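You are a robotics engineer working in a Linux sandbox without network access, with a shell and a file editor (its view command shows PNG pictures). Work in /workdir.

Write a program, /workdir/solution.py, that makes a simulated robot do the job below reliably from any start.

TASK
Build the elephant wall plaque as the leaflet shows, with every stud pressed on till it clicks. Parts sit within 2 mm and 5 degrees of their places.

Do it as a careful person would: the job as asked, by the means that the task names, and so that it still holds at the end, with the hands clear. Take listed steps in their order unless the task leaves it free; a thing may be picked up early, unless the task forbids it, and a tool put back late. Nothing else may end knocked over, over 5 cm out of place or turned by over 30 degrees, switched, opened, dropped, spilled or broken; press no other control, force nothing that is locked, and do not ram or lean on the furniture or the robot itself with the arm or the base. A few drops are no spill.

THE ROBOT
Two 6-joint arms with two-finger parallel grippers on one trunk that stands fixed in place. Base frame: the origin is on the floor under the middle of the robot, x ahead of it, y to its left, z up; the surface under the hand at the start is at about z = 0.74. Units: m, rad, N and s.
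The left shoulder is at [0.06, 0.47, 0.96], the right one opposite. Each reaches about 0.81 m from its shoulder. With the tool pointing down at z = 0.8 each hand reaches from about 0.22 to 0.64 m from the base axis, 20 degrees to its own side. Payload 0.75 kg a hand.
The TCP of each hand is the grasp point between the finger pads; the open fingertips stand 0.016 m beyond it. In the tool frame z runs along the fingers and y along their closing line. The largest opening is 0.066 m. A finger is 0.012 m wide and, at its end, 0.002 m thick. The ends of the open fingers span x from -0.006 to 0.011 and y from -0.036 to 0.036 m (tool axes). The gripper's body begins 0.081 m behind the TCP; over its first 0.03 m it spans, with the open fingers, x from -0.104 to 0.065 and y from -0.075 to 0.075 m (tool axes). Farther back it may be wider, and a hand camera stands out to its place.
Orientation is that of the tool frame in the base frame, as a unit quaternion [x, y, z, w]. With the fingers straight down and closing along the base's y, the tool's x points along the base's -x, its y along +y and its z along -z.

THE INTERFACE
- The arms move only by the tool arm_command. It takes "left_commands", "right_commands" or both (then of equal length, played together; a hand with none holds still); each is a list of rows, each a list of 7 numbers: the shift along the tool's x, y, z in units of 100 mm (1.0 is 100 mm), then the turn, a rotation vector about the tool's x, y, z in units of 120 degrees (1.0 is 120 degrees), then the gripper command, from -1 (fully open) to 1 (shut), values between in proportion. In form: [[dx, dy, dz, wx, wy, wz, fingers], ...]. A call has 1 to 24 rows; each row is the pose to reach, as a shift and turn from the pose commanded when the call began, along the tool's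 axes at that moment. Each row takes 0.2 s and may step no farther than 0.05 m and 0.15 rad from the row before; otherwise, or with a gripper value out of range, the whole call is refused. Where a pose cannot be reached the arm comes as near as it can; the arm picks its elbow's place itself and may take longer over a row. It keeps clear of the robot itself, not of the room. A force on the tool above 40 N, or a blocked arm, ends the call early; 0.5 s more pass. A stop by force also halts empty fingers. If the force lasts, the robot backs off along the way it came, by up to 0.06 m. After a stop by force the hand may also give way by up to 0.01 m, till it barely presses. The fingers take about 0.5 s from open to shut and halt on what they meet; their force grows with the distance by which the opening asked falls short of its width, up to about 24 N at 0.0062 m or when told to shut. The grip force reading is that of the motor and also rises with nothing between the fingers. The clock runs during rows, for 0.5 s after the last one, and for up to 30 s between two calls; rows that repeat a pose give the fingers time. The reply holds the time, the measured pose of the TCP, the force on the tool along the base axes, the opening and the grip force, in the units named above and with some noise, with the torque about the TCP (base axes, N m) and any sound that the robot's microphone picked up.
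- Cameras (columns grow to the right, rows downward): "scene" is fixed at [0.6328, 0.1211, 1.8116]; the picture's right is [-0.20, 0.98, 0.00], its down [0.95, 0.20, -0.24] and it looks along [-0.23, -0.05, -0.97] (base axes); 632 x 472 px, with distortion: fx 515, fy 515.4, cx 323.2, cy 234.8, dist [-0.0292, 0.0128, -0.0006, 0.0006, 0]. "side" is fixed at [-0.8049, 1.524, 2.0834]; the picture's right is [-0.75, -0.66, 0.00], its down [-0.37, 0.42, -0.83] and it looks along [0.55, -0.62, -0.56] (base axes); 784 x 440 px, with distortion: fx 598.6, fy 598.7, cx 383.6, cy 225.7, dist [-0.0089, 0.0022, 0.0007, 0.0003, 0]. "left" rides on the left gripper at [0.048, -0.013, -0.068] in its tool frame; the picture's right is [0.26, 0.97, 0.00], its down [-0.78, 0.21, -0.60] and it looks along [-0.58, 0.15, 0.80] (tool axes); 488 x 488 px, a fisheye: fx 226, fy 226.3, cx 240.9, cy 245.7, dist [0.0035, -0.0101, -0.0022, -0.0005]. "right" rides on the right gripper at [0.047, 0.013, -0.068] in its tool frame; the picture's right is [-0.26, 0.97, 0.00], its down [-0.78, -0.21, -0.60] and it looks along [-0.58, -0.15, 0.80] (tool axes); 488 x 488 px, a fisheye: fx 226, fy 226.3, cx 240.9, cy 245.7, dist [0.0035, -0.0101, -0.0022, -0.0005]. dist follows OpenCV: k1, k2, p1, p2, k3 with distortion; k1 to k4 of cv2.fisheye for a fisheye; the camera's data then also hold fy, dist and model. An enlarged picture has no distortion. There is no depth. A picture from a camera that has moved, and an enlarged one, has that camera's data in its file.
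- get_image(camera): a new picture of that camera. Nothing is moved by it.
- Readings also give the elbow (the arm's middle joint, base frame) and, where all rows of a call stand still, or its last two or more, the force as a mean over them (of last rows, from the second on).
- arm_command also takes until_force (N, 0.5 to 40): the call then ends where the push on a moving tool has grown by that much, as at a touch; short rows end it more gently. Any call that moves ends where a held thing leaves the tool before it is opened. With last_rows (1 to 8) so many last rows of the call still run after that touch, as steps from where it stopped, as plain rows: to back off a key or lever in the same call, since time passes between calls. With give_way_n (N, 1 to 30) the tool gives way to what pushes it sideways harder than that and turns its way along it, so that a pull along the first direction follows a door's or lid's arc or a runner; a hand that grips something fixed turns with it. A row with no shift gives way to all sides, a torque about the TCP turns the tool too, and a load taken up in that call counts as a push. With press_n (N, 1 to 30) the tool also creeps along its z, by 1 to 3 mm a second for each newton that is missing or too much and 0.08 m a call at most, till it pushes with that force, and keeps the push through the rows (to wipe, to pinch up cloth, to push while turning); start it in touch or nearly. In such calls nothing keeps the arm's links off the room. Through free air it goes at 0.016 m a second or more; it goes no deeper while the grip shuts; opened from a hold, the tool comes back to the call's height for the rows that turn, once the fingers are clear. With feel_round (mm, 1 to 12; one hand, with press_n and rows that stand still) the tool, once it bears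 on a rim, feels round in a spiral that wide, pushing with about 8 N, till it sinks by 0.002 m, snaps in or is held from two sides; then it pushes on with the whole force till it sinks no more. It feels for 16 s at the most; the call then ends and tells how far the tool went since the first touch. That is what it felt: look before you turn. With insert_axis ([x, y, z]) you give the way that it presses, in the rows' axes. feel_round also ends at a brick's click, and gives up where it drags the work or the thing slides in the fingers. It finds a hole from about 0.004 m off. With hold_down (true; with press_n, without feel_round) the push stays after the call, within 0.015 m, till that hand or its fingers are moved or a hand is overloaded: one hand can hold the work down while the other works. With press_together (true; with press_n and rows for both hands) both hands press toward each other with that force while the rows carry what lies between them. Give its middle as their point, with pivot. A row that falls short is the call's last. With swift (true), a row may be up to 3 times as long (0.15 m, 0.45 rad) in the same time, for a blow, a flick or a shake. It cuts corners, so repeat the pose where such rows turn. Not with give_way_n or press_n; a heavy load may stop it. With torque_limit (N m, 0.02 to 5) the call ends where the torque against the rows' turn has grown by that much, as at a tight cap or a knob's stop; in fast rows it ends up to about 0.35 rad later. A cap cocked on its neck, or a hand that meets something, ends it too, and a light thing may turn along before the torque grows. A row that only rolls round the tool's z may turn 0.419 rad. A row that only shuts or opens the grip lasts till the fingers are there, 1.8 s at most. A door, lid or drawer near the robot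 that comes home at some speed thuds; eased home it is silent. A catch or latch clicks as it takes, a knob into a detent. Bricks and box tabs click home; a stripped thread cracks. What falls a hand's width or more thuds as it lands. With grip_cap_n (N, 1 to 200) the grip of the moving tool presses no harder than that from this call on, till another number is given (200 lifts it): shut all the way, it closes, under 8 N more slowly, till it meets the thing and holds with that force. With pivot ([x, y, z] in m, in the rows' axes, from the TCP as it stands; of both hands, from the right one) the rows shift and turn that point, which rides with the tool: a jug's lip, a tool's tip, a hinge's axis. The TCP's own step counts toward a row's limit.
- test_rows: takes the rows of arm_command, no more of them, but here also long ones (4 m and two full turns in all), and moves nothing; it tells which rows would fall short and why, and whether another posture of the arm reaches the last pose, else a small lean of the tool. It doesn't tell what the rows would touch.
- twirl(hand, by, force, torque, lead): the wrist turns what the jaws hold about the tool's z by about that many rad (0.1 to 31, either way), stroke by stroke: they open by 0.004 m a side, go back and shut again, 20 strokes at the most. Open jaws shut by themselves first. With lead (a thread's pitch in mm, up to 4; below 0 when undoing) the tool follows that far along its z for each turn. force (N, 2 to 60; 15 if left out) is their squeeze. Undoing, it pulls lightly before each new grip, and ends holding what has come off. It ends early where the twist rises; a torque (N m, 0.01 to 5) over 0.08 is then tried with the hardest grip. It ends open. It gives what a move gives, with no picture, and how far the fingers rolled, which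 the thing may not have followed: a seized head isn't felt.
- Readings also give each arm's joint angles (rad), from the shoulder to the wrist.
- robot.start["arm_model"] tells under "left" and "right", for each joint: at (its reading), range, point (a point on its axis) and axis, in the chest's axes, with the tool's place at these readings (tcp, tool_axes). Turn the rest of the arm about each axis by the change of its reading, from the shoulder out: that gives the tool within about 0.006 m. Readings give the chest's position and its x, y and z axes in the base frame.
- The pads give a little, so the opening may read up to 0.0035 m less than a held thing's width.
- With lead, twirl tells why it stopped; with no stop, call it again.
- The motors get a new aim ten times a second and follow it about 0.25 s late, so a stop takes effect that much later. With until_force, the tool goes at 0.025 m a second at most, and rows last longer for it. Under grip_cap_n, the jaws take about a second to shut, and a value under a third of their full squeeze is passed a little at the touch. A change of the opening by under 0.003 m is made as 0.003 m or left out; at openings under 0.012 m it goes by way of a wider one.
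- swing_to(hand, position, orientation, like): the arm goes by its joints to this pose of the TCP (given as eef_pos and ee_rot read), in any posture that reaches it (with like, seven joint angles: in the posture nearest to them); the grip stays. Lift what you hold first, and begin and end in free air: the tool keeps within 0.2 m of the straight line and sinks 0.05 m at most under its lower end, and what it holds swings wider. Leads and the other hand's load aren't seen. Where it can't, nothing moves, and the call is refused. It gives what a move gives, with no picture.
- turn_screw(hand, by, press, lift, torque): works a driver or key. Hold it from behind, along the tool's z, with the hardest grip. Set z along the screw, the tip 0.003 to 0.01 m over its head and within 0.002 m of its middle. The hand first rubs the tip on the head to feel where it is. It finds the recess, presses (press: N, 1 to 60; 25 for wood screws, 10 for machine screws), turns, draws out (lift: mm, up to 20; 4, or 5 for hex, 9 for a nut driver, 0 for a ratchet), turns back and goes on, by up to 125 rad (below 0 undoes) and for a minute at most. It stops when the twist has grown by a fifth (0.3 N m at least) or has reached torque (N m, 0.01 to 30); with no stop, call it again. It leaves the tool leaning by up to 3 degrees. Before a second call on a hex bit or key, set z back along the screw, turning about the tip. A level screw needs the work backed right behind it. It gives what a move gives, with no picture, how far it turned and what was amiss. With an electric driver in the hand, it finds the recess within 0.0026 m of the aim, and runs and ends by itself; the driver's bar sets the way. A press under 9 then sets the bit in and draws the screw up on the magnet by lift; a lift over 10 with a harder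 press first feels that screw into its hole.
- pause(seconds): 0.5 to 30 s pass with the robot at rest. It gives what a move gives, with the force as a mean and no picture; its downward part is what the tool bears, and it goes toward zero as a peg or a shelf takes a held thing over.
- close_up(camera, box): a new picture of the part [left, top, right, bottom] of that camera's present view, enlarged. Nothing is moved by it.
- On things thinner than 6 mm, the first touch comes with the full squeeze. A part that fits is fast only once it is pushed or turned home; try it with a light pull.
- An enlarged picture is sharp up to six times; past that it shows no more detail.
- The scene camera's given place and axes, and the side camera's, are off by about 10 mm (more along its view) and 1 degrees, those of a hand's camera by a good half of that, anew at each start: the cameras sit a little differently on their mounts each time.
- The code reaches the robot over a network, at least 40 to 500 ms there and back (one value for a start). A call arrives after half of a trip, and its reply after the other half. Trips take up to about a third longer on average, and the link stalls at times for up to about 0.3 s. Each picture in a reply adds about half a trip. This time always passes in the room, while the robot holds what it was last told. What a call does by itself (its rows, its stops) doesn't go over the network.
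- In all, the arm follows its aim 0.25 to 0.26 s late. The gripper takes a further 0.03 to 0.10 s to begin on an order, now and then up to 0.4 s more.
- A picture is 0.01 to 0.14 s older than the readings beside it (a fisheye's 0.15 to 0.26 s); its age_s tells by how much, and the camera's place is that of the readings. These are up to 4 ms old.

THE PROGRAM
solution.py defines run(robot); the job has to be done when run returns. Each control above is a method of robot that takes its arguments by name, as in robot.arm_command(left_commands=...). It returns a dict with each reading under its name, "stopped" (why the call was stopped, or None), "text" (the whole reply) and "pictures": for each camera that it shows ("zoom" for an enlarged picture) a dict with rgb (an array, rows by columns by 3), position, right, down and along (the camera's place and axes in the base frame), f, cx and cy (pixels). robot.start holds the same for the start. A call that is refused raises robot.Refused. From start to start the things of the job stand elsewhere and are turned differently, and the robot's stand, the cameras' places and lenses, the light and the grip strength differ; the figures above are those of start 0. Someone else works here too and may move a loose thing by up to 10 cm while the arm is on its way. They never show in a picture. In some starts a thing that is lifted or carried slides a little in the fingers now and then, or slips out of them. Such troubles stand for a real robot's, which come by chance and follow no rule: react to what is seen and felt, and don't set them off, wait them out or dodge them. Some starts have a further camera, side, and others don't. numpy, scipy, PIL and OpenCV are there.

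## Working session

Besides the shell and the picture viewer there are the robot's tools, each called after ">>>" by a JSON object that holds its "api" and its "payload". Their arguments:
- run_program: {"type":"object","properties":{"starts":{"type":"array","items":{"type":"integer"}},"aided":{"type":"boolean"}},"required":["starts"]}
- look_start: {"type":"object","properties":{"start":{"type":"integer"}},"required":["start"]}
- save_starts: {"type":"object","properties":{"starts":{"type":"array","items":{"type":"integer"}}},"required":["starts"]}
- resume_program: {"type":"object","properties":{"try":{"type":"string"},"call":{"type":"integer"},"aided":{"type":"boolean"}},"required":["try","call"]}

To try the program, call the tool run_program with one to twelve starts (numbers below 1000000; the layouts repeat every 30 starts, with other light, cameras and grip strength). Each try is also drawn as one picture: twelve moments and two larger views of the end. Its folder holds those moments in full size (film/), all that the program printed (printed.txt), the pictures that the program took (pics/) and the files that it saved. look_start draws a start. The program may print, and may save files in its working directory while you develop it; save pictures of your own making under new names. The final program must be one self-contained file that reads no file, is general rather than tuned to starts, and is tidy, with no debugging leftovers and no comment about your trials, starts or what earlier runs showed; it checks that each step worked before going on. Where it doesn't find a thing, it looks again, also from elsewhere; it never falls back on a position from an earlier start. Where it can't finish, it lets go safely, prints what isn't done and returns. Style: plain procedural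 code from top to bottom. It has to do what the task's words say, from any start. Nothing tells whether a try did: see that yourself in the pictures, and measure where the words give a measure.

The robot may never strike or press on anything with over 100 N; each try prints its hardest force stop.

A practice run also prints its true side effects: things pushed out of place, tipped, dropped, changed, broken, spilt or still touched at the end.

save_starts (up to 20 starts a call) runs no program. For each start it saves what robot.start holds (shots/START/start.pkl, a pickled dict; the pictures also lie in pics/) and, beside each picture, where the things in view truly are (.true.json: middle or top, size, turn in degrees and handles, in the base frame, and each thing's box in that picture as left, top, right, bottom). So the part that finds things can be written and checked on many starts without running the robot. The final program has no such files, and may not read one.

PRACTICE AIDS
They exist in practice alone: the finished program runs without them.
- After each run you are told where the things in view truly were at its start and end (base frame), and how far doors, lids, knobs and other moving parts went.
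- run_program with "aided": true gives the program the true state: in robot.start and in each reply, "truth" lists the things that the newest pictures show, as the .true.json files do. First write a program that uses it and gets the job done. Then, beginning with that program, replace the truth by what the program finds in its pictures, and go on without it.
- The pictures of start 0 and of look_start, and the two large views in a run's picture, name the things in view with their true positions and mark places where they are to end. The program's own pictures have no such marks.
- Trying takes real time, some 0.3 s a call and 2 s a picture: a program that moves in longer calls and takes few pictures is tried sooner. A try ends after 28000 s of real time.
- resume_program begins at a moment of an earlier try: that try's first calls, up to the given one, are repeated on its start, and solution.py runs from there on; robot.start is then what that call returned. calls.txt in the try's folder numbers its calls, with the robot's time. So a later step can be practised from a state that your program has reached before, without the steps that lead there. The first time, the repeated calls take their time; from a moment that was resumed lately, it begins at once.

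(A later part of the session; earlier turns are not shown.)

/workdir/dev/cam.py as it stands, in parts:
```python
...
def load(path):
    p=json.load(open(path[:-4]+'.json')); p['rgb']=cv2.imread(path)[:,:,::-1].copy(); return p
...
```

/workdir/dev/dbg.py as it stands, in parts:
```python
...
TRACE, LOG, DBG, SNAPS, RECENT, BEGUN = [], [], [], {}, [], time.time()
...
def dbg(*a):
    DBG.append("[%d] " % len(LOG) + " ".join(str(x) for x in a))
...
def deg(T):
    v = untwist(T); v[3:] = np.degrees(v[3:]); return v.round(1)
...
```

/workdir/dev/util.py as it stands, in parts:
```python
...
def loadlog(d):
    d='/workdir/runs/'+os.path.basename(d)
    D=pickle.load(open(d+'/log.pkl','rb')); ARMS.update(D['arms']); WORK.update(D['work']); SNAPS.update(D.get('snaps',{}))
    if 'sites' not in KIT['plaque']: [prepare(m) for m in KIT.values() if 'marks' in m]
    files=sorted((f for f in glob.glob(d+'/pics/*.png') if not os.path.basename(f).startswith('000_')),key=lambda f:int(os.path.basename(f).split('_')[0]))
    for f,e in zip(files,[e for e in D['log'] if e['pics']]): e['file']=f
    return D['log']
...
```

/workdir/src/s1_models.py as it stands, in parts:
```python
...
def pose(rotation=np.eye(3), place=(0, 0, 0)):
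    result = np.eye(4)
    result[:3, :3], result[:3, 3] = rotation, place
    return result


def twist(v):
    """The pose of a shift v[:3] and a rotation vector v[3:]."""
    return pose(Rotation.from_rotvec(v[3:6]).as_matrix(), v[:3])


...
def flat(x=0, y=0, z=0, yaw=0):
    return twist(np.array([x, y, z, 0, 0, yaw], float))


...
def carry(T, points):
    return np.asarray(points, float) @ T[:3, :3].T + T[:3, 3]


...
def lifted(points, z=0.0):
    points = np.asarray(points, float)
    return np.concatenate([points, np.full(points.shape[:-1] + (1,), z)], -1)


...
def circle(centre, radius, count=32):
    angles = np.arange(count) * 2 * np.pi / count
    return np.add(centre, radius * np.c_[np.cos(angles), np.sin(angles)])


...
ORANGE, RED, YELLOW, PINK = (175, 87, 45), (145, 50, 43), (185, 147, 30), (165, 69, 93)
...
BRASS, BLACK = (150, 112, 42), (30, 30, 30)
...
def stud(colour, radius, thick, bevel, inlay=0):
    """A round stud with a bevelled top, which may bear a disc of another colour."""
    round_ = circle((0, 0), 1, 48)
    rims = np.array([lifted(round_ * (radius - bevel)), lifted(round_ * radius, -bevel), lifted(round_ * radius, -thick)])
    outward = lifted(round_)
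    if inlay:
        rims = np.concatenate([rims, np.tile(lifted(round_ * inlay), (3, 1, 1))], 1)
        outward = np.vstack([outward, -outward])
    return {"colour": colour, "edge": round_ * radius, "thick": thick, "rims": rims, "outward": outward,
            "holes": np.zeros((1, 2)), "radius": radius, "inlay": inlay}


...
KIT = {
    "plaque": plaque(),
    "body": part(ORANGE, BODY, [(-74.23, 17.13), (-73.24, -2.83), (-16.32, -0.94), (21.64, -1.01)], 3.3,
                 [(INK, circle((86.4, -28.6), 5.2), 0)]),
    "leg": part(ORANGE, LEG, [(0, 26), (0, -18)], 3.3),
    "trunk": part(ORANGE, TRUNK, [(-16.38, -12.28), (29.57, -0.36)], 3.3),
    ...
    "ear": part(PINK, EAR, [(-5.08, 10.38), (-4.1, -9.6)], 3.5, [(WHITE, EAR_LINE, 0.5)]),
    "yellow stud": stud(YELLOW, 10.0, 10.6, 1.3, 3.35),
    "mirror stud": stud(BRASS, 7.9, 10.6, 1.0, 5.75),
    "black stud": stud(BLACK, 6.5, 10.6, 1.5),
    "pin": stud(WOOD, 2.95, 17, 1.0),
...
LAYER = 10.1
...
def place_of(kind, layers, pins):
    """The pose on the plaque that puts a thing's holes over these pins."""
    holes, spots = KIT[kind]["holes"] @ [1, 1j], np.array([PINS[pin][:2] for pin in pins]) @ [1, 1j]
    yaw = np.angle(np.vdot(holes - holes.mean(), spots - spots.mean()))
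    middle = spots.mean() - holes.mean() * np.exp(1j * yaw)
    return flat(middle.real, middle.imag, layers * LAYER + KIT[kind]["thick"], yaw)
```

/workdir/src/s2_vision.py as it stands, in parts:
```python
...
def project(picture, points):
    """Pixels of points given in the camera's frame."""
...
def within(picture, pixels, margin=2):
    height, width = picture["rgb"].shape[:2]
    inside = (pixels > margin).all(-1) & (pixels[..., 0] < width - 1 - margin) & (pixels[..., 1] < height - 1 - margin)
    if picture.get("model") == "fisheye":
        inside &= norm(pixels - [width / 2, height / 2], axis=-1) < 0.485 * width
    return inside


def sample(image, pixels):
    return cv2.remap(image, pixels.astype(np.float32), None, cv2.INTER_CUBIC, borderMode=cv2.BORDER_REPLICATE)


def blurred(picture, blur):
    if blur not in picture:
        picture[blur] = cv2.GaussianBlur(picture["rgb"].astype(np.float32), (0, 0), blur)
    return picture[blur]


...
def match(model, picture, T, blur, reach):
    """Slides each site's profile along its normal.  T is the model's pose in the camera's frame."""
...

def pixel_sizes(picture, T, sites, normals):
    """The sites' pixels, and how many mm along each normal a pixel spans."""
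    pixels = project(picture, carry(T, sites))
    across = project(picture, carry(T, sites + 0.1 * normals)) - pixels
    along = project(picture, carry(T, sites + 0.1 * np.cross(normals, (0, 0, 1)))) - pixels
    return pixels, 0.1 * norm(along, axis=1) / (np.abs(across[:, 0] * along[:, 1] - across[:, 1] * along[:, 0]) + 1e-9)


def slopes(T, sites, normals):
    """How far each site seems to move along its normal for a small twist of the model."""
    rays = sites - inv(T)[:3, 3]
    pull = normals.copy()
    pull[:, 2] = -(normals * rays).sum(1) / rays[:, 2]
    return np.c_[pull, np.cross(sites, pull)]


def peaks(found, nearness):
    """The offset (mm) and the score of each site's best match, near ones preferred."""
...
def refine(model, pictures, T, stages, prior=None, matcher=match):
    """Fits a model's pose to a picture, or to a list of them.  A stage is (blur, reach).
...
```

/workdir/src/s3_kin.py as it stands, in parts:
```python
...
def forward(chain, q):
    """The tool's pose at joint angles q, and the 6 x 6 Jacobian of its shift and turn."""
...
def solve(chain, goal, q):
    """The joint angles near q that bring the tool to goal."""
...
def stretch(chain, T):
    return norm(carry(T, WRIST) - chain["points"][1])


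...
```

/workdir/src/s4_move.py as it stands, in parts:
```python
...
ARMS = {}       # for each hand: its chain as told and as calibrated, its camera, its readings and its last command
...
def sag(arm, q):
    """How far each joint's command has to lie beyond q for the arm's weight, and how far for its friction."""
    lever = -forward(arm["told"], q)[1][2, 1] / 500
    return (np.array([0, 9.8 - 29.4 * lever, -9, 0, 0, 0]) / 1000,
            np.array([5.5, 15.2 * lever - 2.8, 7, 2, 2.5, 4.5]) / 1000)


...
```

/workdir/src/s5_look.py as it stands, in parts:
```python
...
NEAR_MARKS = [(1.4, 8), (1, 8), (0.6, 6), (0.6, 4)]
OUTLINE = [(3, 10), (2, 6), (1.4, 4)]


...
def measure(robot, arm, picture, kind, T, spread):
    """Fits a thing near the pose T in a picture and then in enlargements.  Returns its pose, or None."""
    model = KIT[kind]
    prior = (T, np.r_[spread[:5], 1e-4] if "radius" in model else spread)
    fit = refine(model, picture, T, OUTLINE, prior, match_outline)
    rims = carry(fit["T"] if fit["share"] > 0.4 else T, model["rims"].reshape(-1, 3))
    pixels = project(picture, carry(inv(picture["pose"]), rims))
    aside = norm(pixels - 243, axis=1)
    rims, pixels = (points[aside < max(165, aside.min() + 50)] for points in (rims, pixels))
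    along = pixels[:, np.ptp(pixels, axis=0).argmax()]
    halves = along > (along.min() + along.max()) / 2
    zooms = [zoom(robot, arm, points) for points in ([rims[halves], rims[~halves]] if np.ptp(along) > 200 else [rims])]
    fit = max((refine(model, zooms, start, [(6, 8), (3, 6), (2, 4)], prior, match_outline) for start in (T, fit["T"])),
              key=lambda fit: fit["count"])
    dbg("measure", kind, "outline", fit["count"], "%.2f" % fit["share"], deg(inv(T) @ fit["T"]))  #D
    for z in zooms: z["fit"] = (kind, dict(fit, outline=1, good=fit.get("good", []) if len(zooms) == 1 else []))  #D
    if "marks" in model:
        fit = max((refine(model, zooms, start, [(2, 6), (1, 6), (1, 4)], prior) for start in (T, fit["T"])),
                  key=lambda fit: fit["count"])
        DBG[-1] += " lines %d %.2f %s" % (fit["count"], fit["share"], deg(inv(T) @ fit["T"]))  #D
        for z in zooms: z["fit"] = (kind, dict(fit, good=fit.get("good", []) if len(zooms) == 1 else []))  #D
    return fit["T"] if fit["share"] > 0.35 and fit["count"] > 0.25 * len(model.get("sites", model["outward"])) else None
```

View /tmp/a.png

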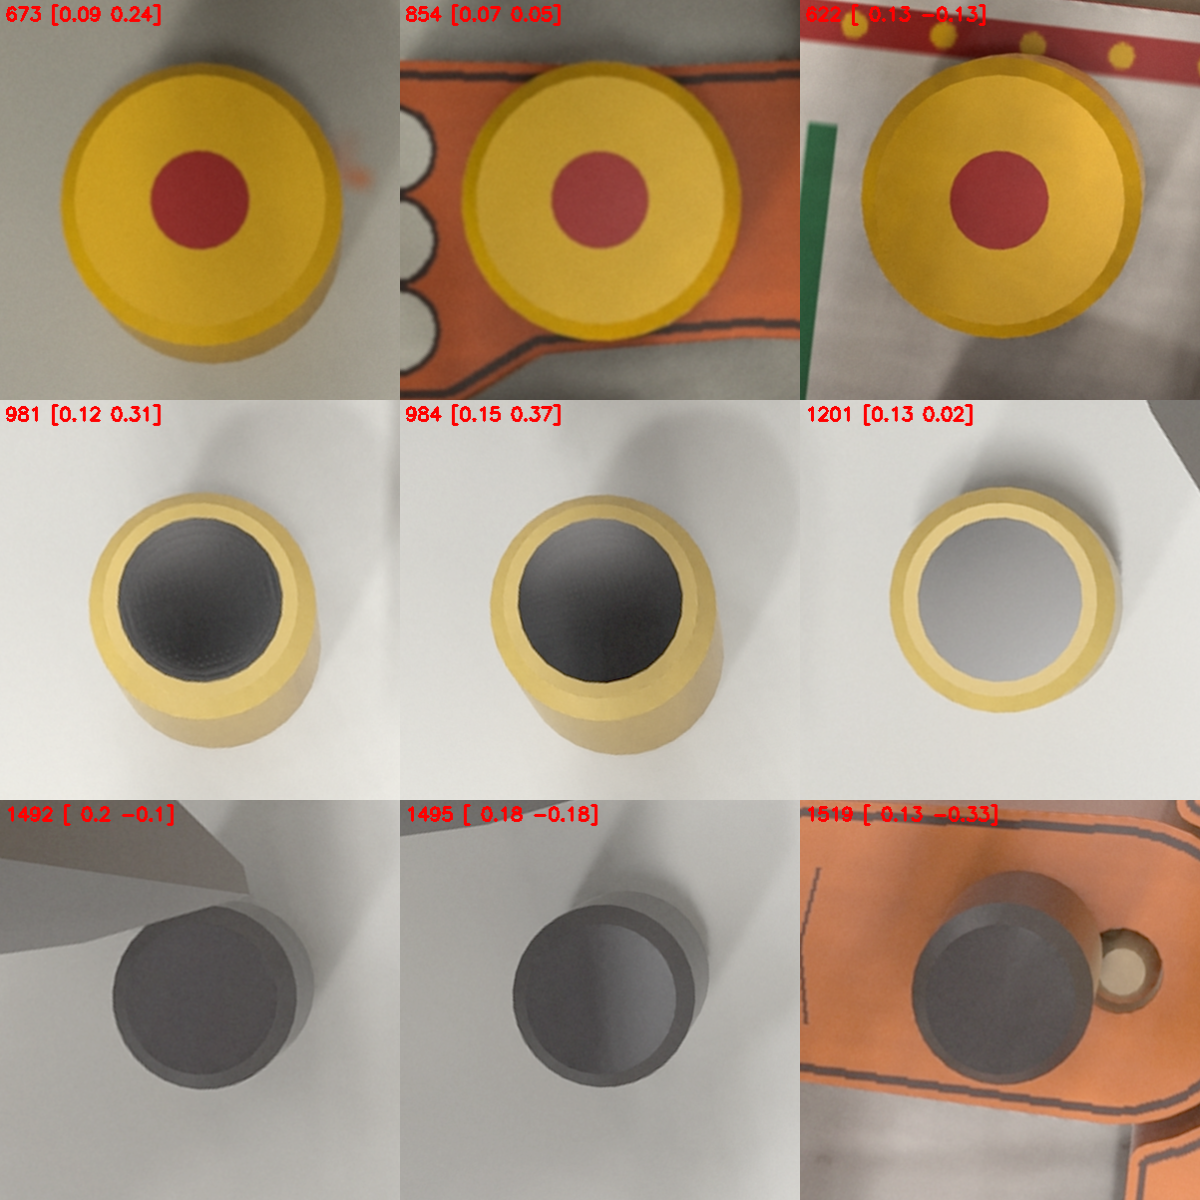

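```bash
cd /workdir/dev; cat > s3.py <<'E'
from util import *
S=pickle.load(open('/tmp/studs.pkl','rb'))
def rings_model(g,colour):
    ri,rt,zt,R,zb,H=g; c=circle((0,0),1,48)
    rr=([(ri,0)] if ri else [])+[(rt,-zt),(R,-zb),(R,-H)]
    return dict(colour=colour,sites=np.vstack([lifted(c*r,z) for r,z in rr]),normals=np.tile(lifted(c),(len(rr),1)),H=H,zb=zb,R=R)
def match_rings(model,picture,T,blur,reach):
    sites,normals,eye=model['sites'],model['normals'],inv(T)[:3,3]
    pixels,size=pixel_sizes(picture,T,sites,normals)
    facing=((eye-sites)*normals).sum(1)/(eye[2]-sites[:,2])
    use=np.flatnonzero(within(picture,pixels,5)&(size<1)&np.where(sites[:,2]<-5,facing>0.06,facing>-0.7))
    if len(use)<8: return None
    sites,normals,size=sites[use],normals[use],size[use]
    step=size*blur/2
    offsets=np.arange(-3-reach,4+reach)*step[:,None]
    pixels=project(picture,carry(T,sites[:,None]+offsets[...,None]*normals[:,None]))
    cuts=np.sqrt(np.maximum(sample(blurred(picture,blur),pixels),0)+8)
    fall=norm(np.lib.stride_tricks.sliding_window_view(cuts,7,axis=1)@np.array([1,2,2,0,-2,-2,-1])/5,axis=-1)
    scores=fall/(fall+0.06)*within(picture,pixels[:,3:-3],4)
    return dict(use=use,scores=scores,step=step,size=size,slopes=slopes(T,sites,normals))
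if __name__=='__main__':
  for kind,g in (('yellow stud',[3.45,8.9,.1,10,1.2,10.1]),('mirror stud',[5.8,6.9,.2,8,1.3,10.2]),('black stud',[0,5.4,0,6.5,1.1,10])):
    K=[o for o in S if o['kind']==kind and not o['held'] and o['share']>.55][::2 if kind[0]=='y' else 1]
    for o in K: o['pic']=dict(o['p'],rgb=cv2.imread(o['file'])[:,:,::-1].copy()); o['U']=pose(o['plaque'][:3,:3],o['T'][:3,3])
    g=np.array(g,float)
    for it in range(4):
        m=rings_model(g,0); A=np.eye(5)*1e-3; b=np.zeros(5); res=[]
        for o in K:
            prior=(o['U'],(3,3,5,1e-3,1e-3,1e-4))
            f=refine(m,o['pic'],o['U'],[(3,6),(2,4),(1.5,3)],prior,match_rings); o['U']=f['T']; o['f']=f
            fd=match_rings(m,o['pic'],inv(o['pic']['pose'])@f['T'],1.5,4); off,sc=peaks(fd,.02); ring=fd['use']//48+(0 if g[0] else 1)
            w=(sc>.75)/(1+(off/.15)**2)**2; sl=fd['slopes']
            G=np.c_[ring==0,ring==1,-(ring==1).astype(int)*sl[:,2],-(ring==2).astype(int)*sl[:,2],-(ring==3).astype(int)*sl[:,2]].astype(float)
            if not g[0]: G[:,2]=0
            P=sl[:,:3]; N=inv(P.T@(P*w[:,None])+1e-6*np.eye(3)); Gp=G-P@N@(P.T@(G*w[:,None])); rp=off-P@N@(P.T@(w*off))
            A+=Gp.T@(Gp*w[:,None]); b+=Gp.T@(w*rp); res.append(np.sqrt((w*rp**2).sum()/w.sum()))
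        d=np.linalg.solve(A,b); g[[0,1,2,4,5]]+=d
        print(kind,g.round(2),'rms %.3f'%np.median(res),'share %.2f'%np.median([o['f']['share'] for o in K]))
    print(' '.join('%d:%.1f(%.1f)'%(o['i'],(inv(o['plaque'])@o['U'])[2,3],(inv(o['plaque'])@o['T'])[2,3]) for o in K))
    for o in K: del o['pic']
E
python s3.py
```

```text
yellow stud [ 3.45  8.84  0.12 10.    1.38 10.67] rms 0.036 share 0.99
yellow stud [ 3.45  8.83  0.11 10.    1.4  10.72] rms 0.025 share 0.99
yellow stud [ 3.45  8.83  0.11 10.    1.4  10.72] rms 0.024 share 0.99
yellow stud [ 3.45  8.82  0.11 10.    1.41 10.72] rms 0.024 share 0.99
673:2.4(2.8) 705:11.0(11.9) 743:21.4(22.4) 750:2.7(3.2) 816:2.2(2.7) 876:22.8(24.7) 914:22.7(24.3) 964:22.7(24.6) 1008:21.2(21.7) 1015:2.7(3.1) 1069:22.7(24.4) 1106:22.7(24.3) 1147:22.9(24.7) 1185:21.5(22.6) 526:2.3(2.4) 622:10.3(10.8) 671:21.5(22.6) 678:3.6(4.0) 731:22.8(24.0) 773:22.6(23.5) 825:22.7(23.1) 856:2.8(3.0) 906:22.7(23.3) 923:3.4(3.5) 962:22.6(23.3) 677:1.9(2.1) 706:11.5(11.7) 743:22.6(23.2) 761:4.2(4.4) 797:11.3(11.5) 845:21.5(22.1) 852:3.4(3.8) 910:22.9(24.1) 952:22.7(23.4) 1001:22.8(23.1) 1088:10.8(11.2) 1128:22.5(23.3) 1162:21.4(22.4) 1169:2.8(3.2) 1229:22.6(23.4) 1317:23.0(23.9) 1353:22.6(23.5) 1391:22.5(23.6) 1426:22.8(23.6) 1454:23.1(23.8) 1511:22.7(23.5) 1549:22.5(23.2) 1592:22.5(23.2) 1633:22.8(23.8) 1670:22.8(23.9) 1706:22.4(23.4) 1731:22.9(23.5) 1781:22.9(23.5) 1820:22.9(23.5) 1862:22.3(23.3) 1899:22.5(23.3) 1936:22.5(23.6) 1976:22.5(23.3) 2008:22.9(23.6)
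mirror stud [ 5.75  6.8   0.05  8.    1.3  10.39] rms 0.048 share 0.97
mirror stud [ 5.74  6.79  0.04  8.    1.31 10.48] rms 0.027 share 0.98
mirror stud [ 5.74  6.79  0.05  8.    1.31 10.49] rms 0.025 share 0.98
mirror stud [ 5.74  6.79  0.05  8.    1.31 10.5 ] rms 0.025 share 0.98
981:3.0(2.5) 984:3.2(2.8) 1008:21.3(20.4) 1011:21.4(20.4) 1039:21.9(21.7) 1044:3.0(3.7) 1047:2.7(3.7) 1072:11.2(11.3) 1075:11.2(11.5) 1114:43.0(42.3) 1132:43.1(43.6) 1145:41.8(41.0) 1201:1.7(1.7) 1204:1.6(1.6) 1246:23.2(23.8) 1266:23.1(23.7) 1287:23.2(23.7) 1305:23.0(24.0) 1324:23.0(24.2) 1350:22.8(23.3) 1353:22.6(23.2) 1382:21.8(21.9) 1388:1.9(3.2) 1391:1.5(2.6) 1430:31.7(30.6) 1435:3.0(2.6) 1438:2.9(3.3) 1489:31.8(30.1) 2048:3.3(2.0) 2051:3.2(2.6) 2073:11.8(12.1) 2076:11.8(12.1) 2113:2.3(1.4) 2116:2.1(1.7) 2141:11.5(11.6) 2144:11.4(11.6) 2182:43.5(44.0) 2200:43.3(43.9) 2217:43.3(43.7)
black stud [ 0.    5.32  0.    6.5   1.23 10.56] rms 0.052 share 0.84
black stud [ 0.    5.3   0.    6.5   1.26 10.66] rms 0.027 share 0.96
black stud [ 0.    5.3   0.    6.5   1.26 10.67] rms 0.026 share 0.96
black stud [ 0.    5.3   0.    6.5   1.26 10.67] rms 0.026 share 0.96
1492:3.5(3.2) 1495:3.3(3.9) 1519:21.0(21.7) 1522:21.0(21.8) 1551:31.4(32.0)
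```

```bash
cd /workdir/dev; cat > s4.py <<'E'
from s3 import *
G={'yellow stud':[3.45,8.82,.11,10,1.41,10.72],'mirror stud':[5.76,6.82,.05,8.03,1.31,10.55],'black stud':[0,5.3,0,6.5,1.26,10.67]}
last=None
for o in S:
    if not o['held']: last=None; continue
    if o['run']=='021_start13' and o['i']>1200 and o['kind'][0]=='y': continue
    m=rings_model(G[o['kind']],0); p=dict(o['p'],rgb=cv2.imread(o['file'])[:,:,::-1].copy())
    U=pose(o['plaque'][:3,:3],o['T'][:3,3])
    f=refine(m,p,U,[(5,6),(3,6),(2,4),(1.5,3)],(U,(3,3,3,.08,.08,1e-4)),match_rings)
    load=inv(o['tool'])@f['T']; old=inv(o['tool'])@o['T']
    s='%s %.2f %s ax %s'%(o['i'],f['share'],load[:3,3].round(1),np.degrees(load[:2,2]).round(1))
    if last is None: print(); print(o['run'][4:],o['kind'][0],o['hand'][0],end=' '); n=0
    n+=1
    if n<4: print(s,end=' | ')
    last=o
print(np.sqrt(np.diag(f['cov'])))
E
python s4.py
```

```text
start0 y r 684 1.00 [-0.1  0.1  6.3] ax [11.6  0.8] | 687 0.98 [-0.2 -0.   6.5] ax [11.6  1. ] | 
start0 y l 717 0.95 [2.9 0.1 8.9] ax [17.8  0.4] | 721 0.96 [2.7 0.  9.1] ax [17.6  0.4] | 724 0.96 [2.6 0.2 9.3] ax [17.6  0.3] | 
start0 y r 760 0.97 [3.3 0.3 9.9] ax [24.6  2.6] | 765 0.94 [ 3.1  0.3 10.1] ax [25.1  2. ] | 768 0.98 [ 3.1  0.2 10.1] ax [24.7  1.8] | 
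start0 y r 824 0.97 [ 2.8  0.  10.2] ax [24.4  1.4] | 827 0.94 [ 2.8  0.1 10. ] ax [24.   0.7] | 830 0.99 [ 2.9  0.  10.2] ax [24.3  1. ] | 
start0 y l 978 0.95 [ 0.7  0.2 10.3] ax [-1.1 -1.6] | 982 0.95 [ 0.7  0.2 10.8] ax [-1.2 -1.8] | 985 0.95 [ 0.5  0.1 10.6] ax [-1.  -1.6] | 
start0 y r 1023 0.98 [ 1.1 -0.3  7.5] ax [24.4  2.9] | 1026 0.97 [1.3 0.2 7.5] ax [24.3  2.6] | 1029 0.99 [1.4 0.3 7.4] ax [24.2  2.4] | 
start0 y l 1159 0.96 [3.9 0.2 9.8] ax [ 7.7 -0.4] | 1163 0.93 [ 3.7  0.2 10.3] ax [ 7.8 -0.3] | 1166 0.96 [3.8 0.1 9.9] ax [ 7.8 -0.3] | 
start2 y r 534 0.97 [3.1 0.  9.7] ax [24.1  0.3] | 538 0.97 [ 3.  -0.   9.8] ax [24.1  0.4] | 541 0.96 [2.9 0.1 9.8] ax [24.2  0.2] | 
start2 y l 630 0.99 [4.1 0.5 6.8] ax [16.5  1.7] | 633 0.99 [3.9 0.5 6.9] ax [16.3  1.6] | 636 0.99 [3.9 0.5 7. ] ax [16.6  1.7] | 
start2 y r 685 0.99 [2.  0.5 8. ] ax [16.8  3.6] | 688 0.99 [2.1 0.4 7.9] ax [16.7  3.4] | 691 0.99 [1.8 0.4 7.9] ax [16.8  3.8] | 
start2 y l 832 0.90 [1.  0.3 8. ] ax [-0.6 -0. ] | 835 0.93 [1.2 0.3 8.2] ax [-0.6 -0.1] | 838 0.96 [1.2 0.3 8.1] ax [-0.5 -0.1] | 
start2 y r 867 0.97 [1.7 0.2 6.6] ax [8.9 2.4] | 871 1.00 [1.7 0.2 6.8] ax [8.6 2.4] | 874 0.98 [1.8 0.2 6.7] ax [8.6 2.4] | 
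start2 y r 936 0.95 [1.6 0.2 6.7] ax [-0.5  2.2] | 940 0.96 [1.7 0.2 6.8] ax [-0.8  2.2] | 943 0.97 [1.9 0.1 6.7] ax [-0.8  2.2] | 
start2 m r 992 0.98 [3.4 0.1 6.6] ax [9.  0.2] | 996 0.97 [ 3.4 -0.   6.7] ax [8.8 0.1] | 
start2 m l 1019 0.96 [1.4 0.3 6.2] ax [9.3 1.1] | 1023 0.98 [1.1 0.4 6.5] ax [9.3 0.9] | 1026 0.98 [1.2 0.3 6.5] ax [9.2 0.9] | 
start2 m r 1054 0.76 [ 3.5  0.1 12.5] ax [23.   3.4] | 1059 0.91 [ 3.4  0.2 12.8] ax [23.2  3.3] | 
start2 m l 1085 0.97 [1.7 0.3 6.8] ax [15.6 -0.2] | 1089 0.96 [1.5 0.3 7.1] ax [15.5 -0.3] | 1092 0.98 [1.4 0.3 7. ] ax [15.5 -0.3] | 
start2 m r 1216 0.96 [ 3.6  0.2 10.1] ax [22.7  2.9] | 1221 0.95 [ 3.6  0.2 10.1] ax [22.7  2.7] | 1224 0.95 [ 3.4  0.2 10.2] ax [22.8  2.7] | 
start2 m l 1360 0.97 [3.  0.2 9.9] ax [16.3  0.3] | 1365 0.96 [ 2.9  0.2 10. ] ax [16.5  0.2] | 1368 0.94 [ 2.4  0.4 10.8] ax [16.5  0.2] | 
start2 m r 1404 0.92 [3.3 0.1 8.4] ax [23.5  2.2] | 1408 0.99 [3.3 0.1 8.5] ax [23.5  2. ] | 1411 0.94 [3.3 0.1 8.6] ax [23.3  2.4] | 
start2 m r 1447 0.98 [4.2 0.  6.7] ax [16.6  1. ] | 1450 0.97 [4.2 0.1 7. ] ax [16.4  0.8] | 1453 0.97 [4.2 0.1 6.9] ax [16.4  0.9] | 
start2 b r 1503 0.90 [ 3.6 -0.   8.3] ax [17.   0.3] | 1508 0.91 [ 3.3 -0.1  8.4] ax [16.9  0.4] | 
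start2 b l 1529 0.93 [0.5 0.2 8.6] ax [ 0.5 -0.2] | 1533 0.90 [0.4 0.3 8.7] ax [ 0.2 -0.4] | 1536 0.90 [0.6 0.3 8.7] ax [ 0.5 -0.3] | 
start13 y r 688 0.94 [2.3 0.1 6.8] ax [ 9.1 -0.9] | 691 0.97 [2.2 0.  6.9] ax [ 8.9 -0.7] | 
start13 y l 717 0.97 [0.5 0.1 7.5] ax [17.2 -0.7] | 720 0.99 [0.2 0.1 7.7] ax [16.9 -0.7] | 723 0.98 [0.2 0.1 7.7] ax [17.1 -0.7] | 
start13 y r 771 0.98 [3.1 0.1 8. ] ax [24.1  0. ] | 774 0.98 [3.1 0.1 8. ] ax [23.9  0.1] | 781 0.98 [2.9 0.2 8.1] ax [24.1  0.1] | 
start13 y l 808 0.99 [3.8 0.5 8.6] ax [15.9  2.8] | 811 0.97 [3.6 0.5 8.6] ax [15.9  3. ] | 814 0.99 [3.6 0.5 8.7] ax [15.9  2.7] | 
start13 y r 859 0.95 [ 5.1 -0.   8.7] ax [23.7 -0.9] | 862 0.94 [ 5.  -0.   8.8] ax [23.5 -0.8] | 865 0.96 [ 5.  -0.1  8.9] ax [23.7 -0.8] | 
start13 y l 1011 0.97 [2.  0.2 9.6] ax [14.4 -1.1] | 1014 0.99 [2.  0.2 9.8] ax [14.4 -0.9] | 1017 0.99 [1.9 0.2 9.8] ax [14.5 -1. ] | 
start13 y l 1099 0.99 [2.7 0.4 8.2] ax [17.   1.1] | 1103 1.00 [2.7 0.3 8.3] ax [17.1  1. ] | 1106 0.99 [2.7 0.3 8.3] ax [17.1  1. ] | 
start13 y r 1178 0.97 [ 4.3  0.1 10.3] ax [24.  -0.2] | 1183 0.96 [ 4.3  0.1 10.4] ax [24.  -0.4] | 1186 0.95 [ 4.3  0.1 10.5] ax [24.1 -0.5] | 
start13 m r 2059 0.96 [5.  0.4 8.8] ax [8.8 4. ] | 2062 0.96 [5.1 0.4 8.9] ax [8.7 4. ] | 
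start13 m l 2085 0.96 [ 1.4 -0.1  6.9] ax [16.7 -2. ] | 2089 0.99 [1.2 0.  6.9] ax [16.5 -1.7] | 2092 0.97 [1.1 0.  7.1] ax [16.6 -1.6] | 
start13 m r 2124 0.94 [ 3.  -0.1  7.1] ax [ 8.7 -2.5] | 2129 0.94 [ 3.  -0.2  7.2] ax [ 8.6 -2.4] | 
start13 m l 2153 0.95 [3.1 0.2 8.7] ax [16.2  0.1] | 2158 0.97 [3.1 0.2 8.7] ax [16.1  0.2] | 2161 0.99 [3.2 0.3 8.7] ax [16.1  0.2] | [0.02 0.03 0.13 0.01 0.01 0.  ]
```

```bash
cd /workdir/dev; cat > k10.py <<'E'
from util import *
R=[]
for r,run in enumerate(['021_start0','021_start2','021_start13']):
    L=loadlog(run)
    for hand in ('left','right'):
        arm=ARMS[hand]; prev=None; way=np.zeros(6)
        for i,(e,n) in enumerate(zip(L,L[1:])):
            if e['name']=='arm_command' and hand+'_commands' in e['args']:
                if e['reply']['stopped']: prev=None; continue
                rows=np.array(e['args'][hand+'_commands']); q0,a0=e['q'][hand]; q1,a1=n['q'][hand]
                base=forward(arm['told'],a0)[0]; a=a0
                for row in rows:
                    b=solve(arm['told'],base@twist(np.r_[row[:3]*100,row[3:6]*np.radians(120)]),a); way=np.clip(way+(b-a)/0.004,-1,1); a=b
                rested=len(rows)>=4 and np.allclose(rows[-1],rows[-4]) and not np.allclose(rows[0,:6],0,atol=1e-4)
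                if rested:
                    w,f=sag(arm,q1); u=a-q1-w-way*f
                    if prev is not None: R.append((prev[0],prev[1],u,prev[2],way.copy(),len(rows),stretch(arm['told'],forward(arm['told'],q1)[0])))
                    prev=(u,a-a1,way.copy())
                elif len(rows)<24: prev=None
u0,cut,u1,w0,w1,n,st=[np.array(x) for x in zip(*R)]
print(len(R))
for j in range(6):
    ok=(np.abs(u0[:,j])<.03)&(np.abs(u1[:,j])<.03)&(st<570)
    y=u1[ok,j]+cut[ok,j]; x=u0[ok,j]
    print(j,ok.sum(),'now rms %.1f mean %.1f'%(1000*u1[ok,j].std(),1000*u1[ok,j].mean()),' '.join('g%.1f:%.1f'%(g,1000*np.sqrt(np.mean((y-g*x)**2))) for g in (0,.3,.5,.7,1)), 'way coef %.1f'%(1000*np.polyfit(w1[ok,j]-w0[ok,j],y-x,1)[0]))
E
python k10.py
```

```text
296
0 275 now rms 3.0 mean -1.5 g0.0:3.4 g0.3:2.8 g0.5:2.6 g0.7:2.7 g1.0:3.1 way coef -1.4
1 275 now rms 4.1 mean 0.3 g0.0:4.3 g0.3:3.8 g0.5:3.8 g0.7:4.0 g1.0:4.7 way coef 1.4
2 271 now rms 7.5 mean -1.8 g0.0:7.8 g0.3:7.7 g0.5:8.0 g0.7:8.7 g1.0:10.1 way coef -4.9
3 275 now rms 4.4 mean -0.8 g0.0:5.2 g0.3:4.4 g0.5:4.1 g0.7:4.0 g1.0:4.3 way coef -0.5
4 274 now rms 5.6 mean 1.1 g0.0:5.9 g0.3:5.4 g0.5:5.4 g0.7:5.7 g1.0:6.5 way coef -2.9
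5 275 now rms 5.7 mean 0.8 g0.0:6.2 g0.3:5.6 g0.5:5.5 g0.7:5.7 g1.0:6.4 way coef -0.9
```

```bash
cd /workdir/dev; cat > k11.py <<'E'
from util import *
import re
for run in ['021_start0','021_start2','021_start13']:
    L=loadlog(run); lines=open('../runs/'+run+'/dbg.txt').read().split('\n'); free=[]; k=0
    for a,b in zip(lines,lines[1:]):
        m=re.match(r'\[(\d+)\] sink (.*)',a)
        if m:
            end=int(m[1]); tr=m[2].split(); es=L[end-len(tr)+1:end]
            if not es or any(e['name']!='arm_command' for e in es): continue
            hand='left' if 'left_commands' in es[0]['args'] else 'right'
            f=[e['reply'][hand+'_ft_force'][2] for e in es]
            if 'picked' in b: free+=f[:-1]
            elif end<680 and run!='021_start13' and len(tr)>8 and k<9:
                k+=1; print(end,' '.join('%s:%.0f'%(t.split('/')[0],x) for t,x in zip(tr[1:],f)))
    print(run,np.percentile(free,[1,10,50,90,99,100]))
E
python k11.py
```

```text
161 42.9:2 39.9:2 37.3:1 37.3:2 34.8:3 30.9:2 29.7:1 29.6:1 29.5:3 29.4:2 26.2:2 23.6:3 17.7:3 8.9:3 1.9:2 0.8:4 0.2:5
232 18.8:3 17.1:2 17.1:3 17.0:4 16.9:2 16.6:3 16.5:2 12.5:3 5.9:5 0.6:3
301 20.1:2 18.3:2 14.6:3 11.9:2 10.8:3 10.5:3 9.4:2 8.7:3 7.6:1 0.8:2 0.1:5
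385 18.5:3 15.7:5 14.8:3 13.8:5 11.6:6 11.3:6 10.3:5 9.9:5 9.7:4 9.5:5 8.9:9 7.9:11 6.9:15 6.0:17
403 4.2:3 2.6:2 2.5:2 2.4:2 2.4:1 2.3:2 2.3:2 -0.2:3
454 17.4:4 17.3:4 17.3:4 17.2:4 14.5:2 12.2:2 12.1:3 4.5:2 1.0:3 0.8:5 0.7:5 0.7:7
520 21.2:3 19.6:4 16.4:2 16.1:3 16.1:2 16.0:4 15.4:3 10.3:3 9.8:3 6.8:2 -0.4:5
557 29.7:2 28.8:3 27.6:3 27.4:2 26.9:2 26.5:3 26.3:4 24.0:2 18.4:2 13.8:2 6.6:2 -0.1:5
634 30.9:2 30.9:2 30.6:3 30.3:2 28.0:2 25.3:3 21.3:3 16.4:3 14.0:2 7.8:4 0.8:4 0.8:6 0.8:8 0.6:10
021_start0 [0.1  1.6  2.8  3.59 4.02 4.1 ]
111 38.5:2 38.4:3 37.7:3 36.8:3 36.6:2 35.4:3 31.8:2 31.6:2 28.7:4 27.8:9 22.2:5 16.1:5 9.0:7 2.3:6 0.4:8
172 19.0:3 13.0:3 11.0:4 10.8:3 10.6:2 10.5:3 8.8:4 8.5:3 8.4:3 5.6:3 -0.1:3
207 12.3:4 12.2:4 12.1:3 11.9:4 11.8:4 11.7:3 11.5:3 11.4:3 11.3:2
244 19.8:2 18.0:3 17.7:2 17.1:3 14.9:3 12.5:3 11.5:3 11.2:4 10.8:3 6.6:3 0.0:3
280 19.8:2 19.6:3 18.9:3 18.7:3 14.8:3 11.7:3 11.2:2 10.3:3 10.0:2 7.6:4 0.4:3
317 18.9:2 19.0:2 18.9:2 18.9:3 18.9:1 16.8:1 16.6:1 15.0:0 13.3:2 12.8:4 6.6:2 4.1:3 0.7:3
354 18.7:3 16.8:3 16.8:3 16.3:4 16.1:3 15.6:3 11.7:2 11.6:3 6.3:4 -0.3:4
432 18.4:3 18.2:2 17.0:3 16.8:2 16.4:5 16.2:4 15.3:4 7.9:4 1.5:4 0.2:5
470 29.6:3 29.4:3 23.7:3 21.7:3 17.2:3 13.1:3 5.7:3 0.9:4 0.8:8 0.8:9 0.7:10 0.6:12
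021_start2 [0.45 1.95 3.05 3.8  4.33 5.  ]
021_start13 [1.84 2.3  3.   3.9  5.68 8.  ]
```

```bash
cd /workdir; cp -r src /tmp/src_021; python - <<'E'
import re
def sub(f,a,b):
    s=open(f).read(); assert s.count(a)==1,(f,a,s.count(a)); open(f,'w').write(s.replace(a,b))
f='src/s1_models.py'
sub(f,'''    outward = lifted(round_)
    if inlay:
        rims = np.concatenate([rims, np.tile(lifted(round_ * inlay), (3, 1, 1))], 1)
        outward = np.vstack([outward, -outward])
    return {"colour": colour, "edge": round_ * radius, "thick": thick, "rims": rims, "outward": outward,
            "holes": np.zeros((1, 2)), "radius": radius, "inlay": inlay}''','''    outward, rings = lifted(round_), list(rims)
    if inlay:
        rings.append(lifted(round_ * inlay))
        rims = np.concatenate([rims, np.tile(rings[-1], (3, 1, 1))], 1)
        outward = np.vstack([outward, -outward])
    return {"colour": colour, "edge": round_ * radius, "thick": thick, "rims": rims, "outward": outward,
            "sites": np.vstack(rings), "normals": np.tile(lifted(round_), (len(rings), 1)),
            "holes": np.zeros((1, 2)), "radius": radius, "inlay": inlay}''')
sub(f,'''    "yellow stud": stud(YELLOW, 10.0, 10.6, 1.3, 3.35),
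    "mirror stud": stud(BRASS, 7.9, 10.6, 1.0, 5.75),
    "black stud": stud(BLACK, 6.5, 10.6, 1.5),''','''    "yellow stud": stud(YELLOW, 10.0, 10.7, 1.22, 3.45),
    "mirror stud": stud(BRASS, 8.03, 10.7, 1.22, 5.76),
    "black stud": stud(BLACK, 6.5, 10.7, 1.22),''')
sub(f,'''    return flat(middle.real, middle.imag, layers * LAYER + KIT[kind]["thick"], yaw)''','''    return flat(middle.real, middle.imag, layers * LAYER + KIT[kind]["thick"] + 0.5 * ("radius" in KIT[kind]), yaw)''')
f='src/s2_vision.py'
sub(f,'''def pixel_sizes(''','''def match_rings(model, picture, T, blur, reach):
    """Seeks a stud's rings as steps of any colour: its sides mirror what is round it."""
    sites, normals, eye = model["sites"], model["normals"], inv(T)[:3, 3]
    pixels, size = pixel_sizes(picture, T, sites, normals)
    facing = ((eye - sites) * normals).sum(1) / (eye[2] - sites[:, 2])
    use = np.flatnonzero(within(picture, pixels, 5) & (size < 1) & (facing > np.where(sites[:, 2] < -5, 0.06, -0.7)))
    if len(use) < 8:
        return None
    sites, normals, step = sites[use], normals[use], size[use] * blur / 2
    offsets = np.arange(-3 - reach, 4 + reach) * step[:, None]
    pixels = project(picture, carry(T, sites[:, None] + offsets[..., None] * normals[:, None]))
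    cuts = np.sqrt(np.maximum(sample(blurred(picture, blur), pixels), 0) + 8)
    fall = norm(np.lib.stride_tricks.sliding_window_view(cuts, 7, axis=1) @ np.array([1, 2, 2, 0, -2, -2, -1]) / 5, axis=-1)
    scores = fall / (fall + 0.06) * within(picture, pixels[:, 3:-3], 4)
    return {"use": use, "scores": scores, "step": step, "size": size[use], "slopes": slopes(T, sites, normals)}


def pixel_sizes(''')
f='src/s5_look.py'
sub(f,'''    if "marks" in model:
        fit = max((refine(model, zooms, start, [(2, 6), (1, 6), (1, 4)], prior) for start in (T, fit["T"])),
                  key=lambda fit: fit["count"])
        DBG[-1] += " lines %d %.2f %s" % (fit["count"], fit["share"], deg(inv(T) @ fit["T"]))  #D
        for z in zooms: z["fit"] = (kind, dict(fit, good=fit.get("good", []) if len(zooms) == 1 else []))  #D
    return fit["T"] if fit["share"] > 0.35 and fit["count"] > 0.25 * len(model.get("sites", model["outward"])) else None''','''    stages, matcher, least = (CLOSE_MARKS, match, 0.35) if "marks" in model else (RINGS, match_rings, 0.62)
    fit = max((refine(model, zooms, start, stages, prior, matcher) for start in (T, fit["T"])), key=lambda fit: fit["count"])
    DBG[-1] += " lines %d %.2f %s" % (fit["count"], fit["share"], deg(inv(T) @ fit["T"]))  #D
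    for z in zooms: z["fit"] = (kind, dict(fit, good=fit.get("good", []) if len(zooms) == 1 else []))  #D
    return fit["T"] if fit["share"] > least and fit["count"] > 0.25 * len(model["sites"]) else None''')
sub(f,'''OUTLINE = [(3, 10), (2, 6), (1.4, 4)]
''','''CLOSE_MARKS = [(2, 6), (1, 6), (1, 4)]
OUTLINE = [(3, 10), (2, 6), (1.4, 4)]
RINGS = [(5, 6), (3, 6), (2, 4), (1.5, 3)]
''')
E
cd dev; cat > s5.py <<'E'
from util import *
S=pickle.load(open('/tmp/studs.pkl','rb')); rng=np.random.default_rng(0); R={}
for o in S[::2]:
    m=KIT[o['kind']]; p=dict(o['p'],rgb=cv2.imread(o['file'])[:,:,::-1].copy()); U=pose(o['plaque'][:3,:3],o['T'][:3,3])
    sp=(4,4,2,.08,.08,1e-4)
    f=refine(m,p,U,RINGS,(U,sp),match_rings); R.setdefault((o['kind'],'pos'),[]).append(f['share'])
    if f['share']<.8: print(o['run'],o['i'],'%.2f'%f['share'],end='; ')
    for d in (1,2,3,12):
        a=rng.uniform(0,7); V=f['T']@flat(d*np.cos(a),d*np.sin(a))
        g=refine(m,p,V,RINGS,(V,sp),match_rings); ok=norm((g['T']-f['T'])[:3,3])<.4
        R.setdefault((o['kind'],'conv%d'%d),[]).append(ok*1.)
        if not ok: R.setdefault((o['kind'],'neg'),[]).append(g['share'])
    for k in ('yellow stud','mirror stud','black stud'):
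        if k!=o['kind']: R.setdefault((k,'other'),[]).append(refine(KIT[k],p,U,RINGS,(U,sp),match_rings)['share'])
print()
for k in sorted(R): print(k,len(R[k]),'%.2f'%np.mean(R[k]),np.percentile(R[k],[0,5,50,95,100]))
E
python s5.py
```

```text
021_start0 790 0.19; 021_start2 1054 0.74; 021_start2 1150 0.60; 021_start2 1170 0.68; 
('black stud', 'conv1') 5 1.00 [1. 1. 1. 1. 1.]
('black stud', 'conv12') 5 0.00 [0. 0. 0. 0. 0.]
('black stud', 'conv2') 5 0.00 [0. 0. 0. 0. 0.]
('black stud', 'conv3') 5 0.00 [0. 0. 0. 0. 0.]
('black stud', 'neg') 15 0.23 [0.05 0.08 0.26 0.34 0.34]
('black stud', 'other') 155 0.18 [0.   0.   0.1  0.66 0.75]
('black stud', 'pos') 5 0.92 [0.87 0.88 0.91 0.98 0.99]
('mirror stud', 'conv1') 39 0.51 [0. 0. 1. 1. 1.]
('mirror stud', 'conv12') 39 0.00 [0. 0. 0. 0. 0.]
('mirror stud', 'conv2') 39 0.00 [0. 0. 0. 0. 0.]
('mirror stud', 'conv3') 39 0.00 [0. 0. 0. 0. 0.]
('mirror stud', 'neg') 136 0.25 [0.04 0.1  0.25 0.4  0.43]
('mirror stud', 'other') 121 0.20 [0.07 0.07 0.17 0.38 0.43]
('mirror stud', 'pos') 39 0.94 [0.6  0.73 0.97 0.99 1.  ]
('yellow stud', 'conv1') 116 0.96 [0. 1. 1. 1. 1.]
('yellow stud', 'conv12') 116 0.00 [0. 0. 0. 0. 0.]
('yellow stud', 'conv2') 116 0.01 [0. 0. 0. 0. 1.]
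('yellow stud', 'conv3') 116 0.00 [0. 0. 0. 0. 0.]
('yellow stud', 'neg') 352 0.19 [0.06 0.1  0.2  0.28 0.38]
('yellow stud', 'other') 44 0.23 [0.11 0.13 0.23 0.32 0.35]
('yellow stud', 'pos') 116 0.97 [0.19 0.92 0.98 1.   1.  ]
```

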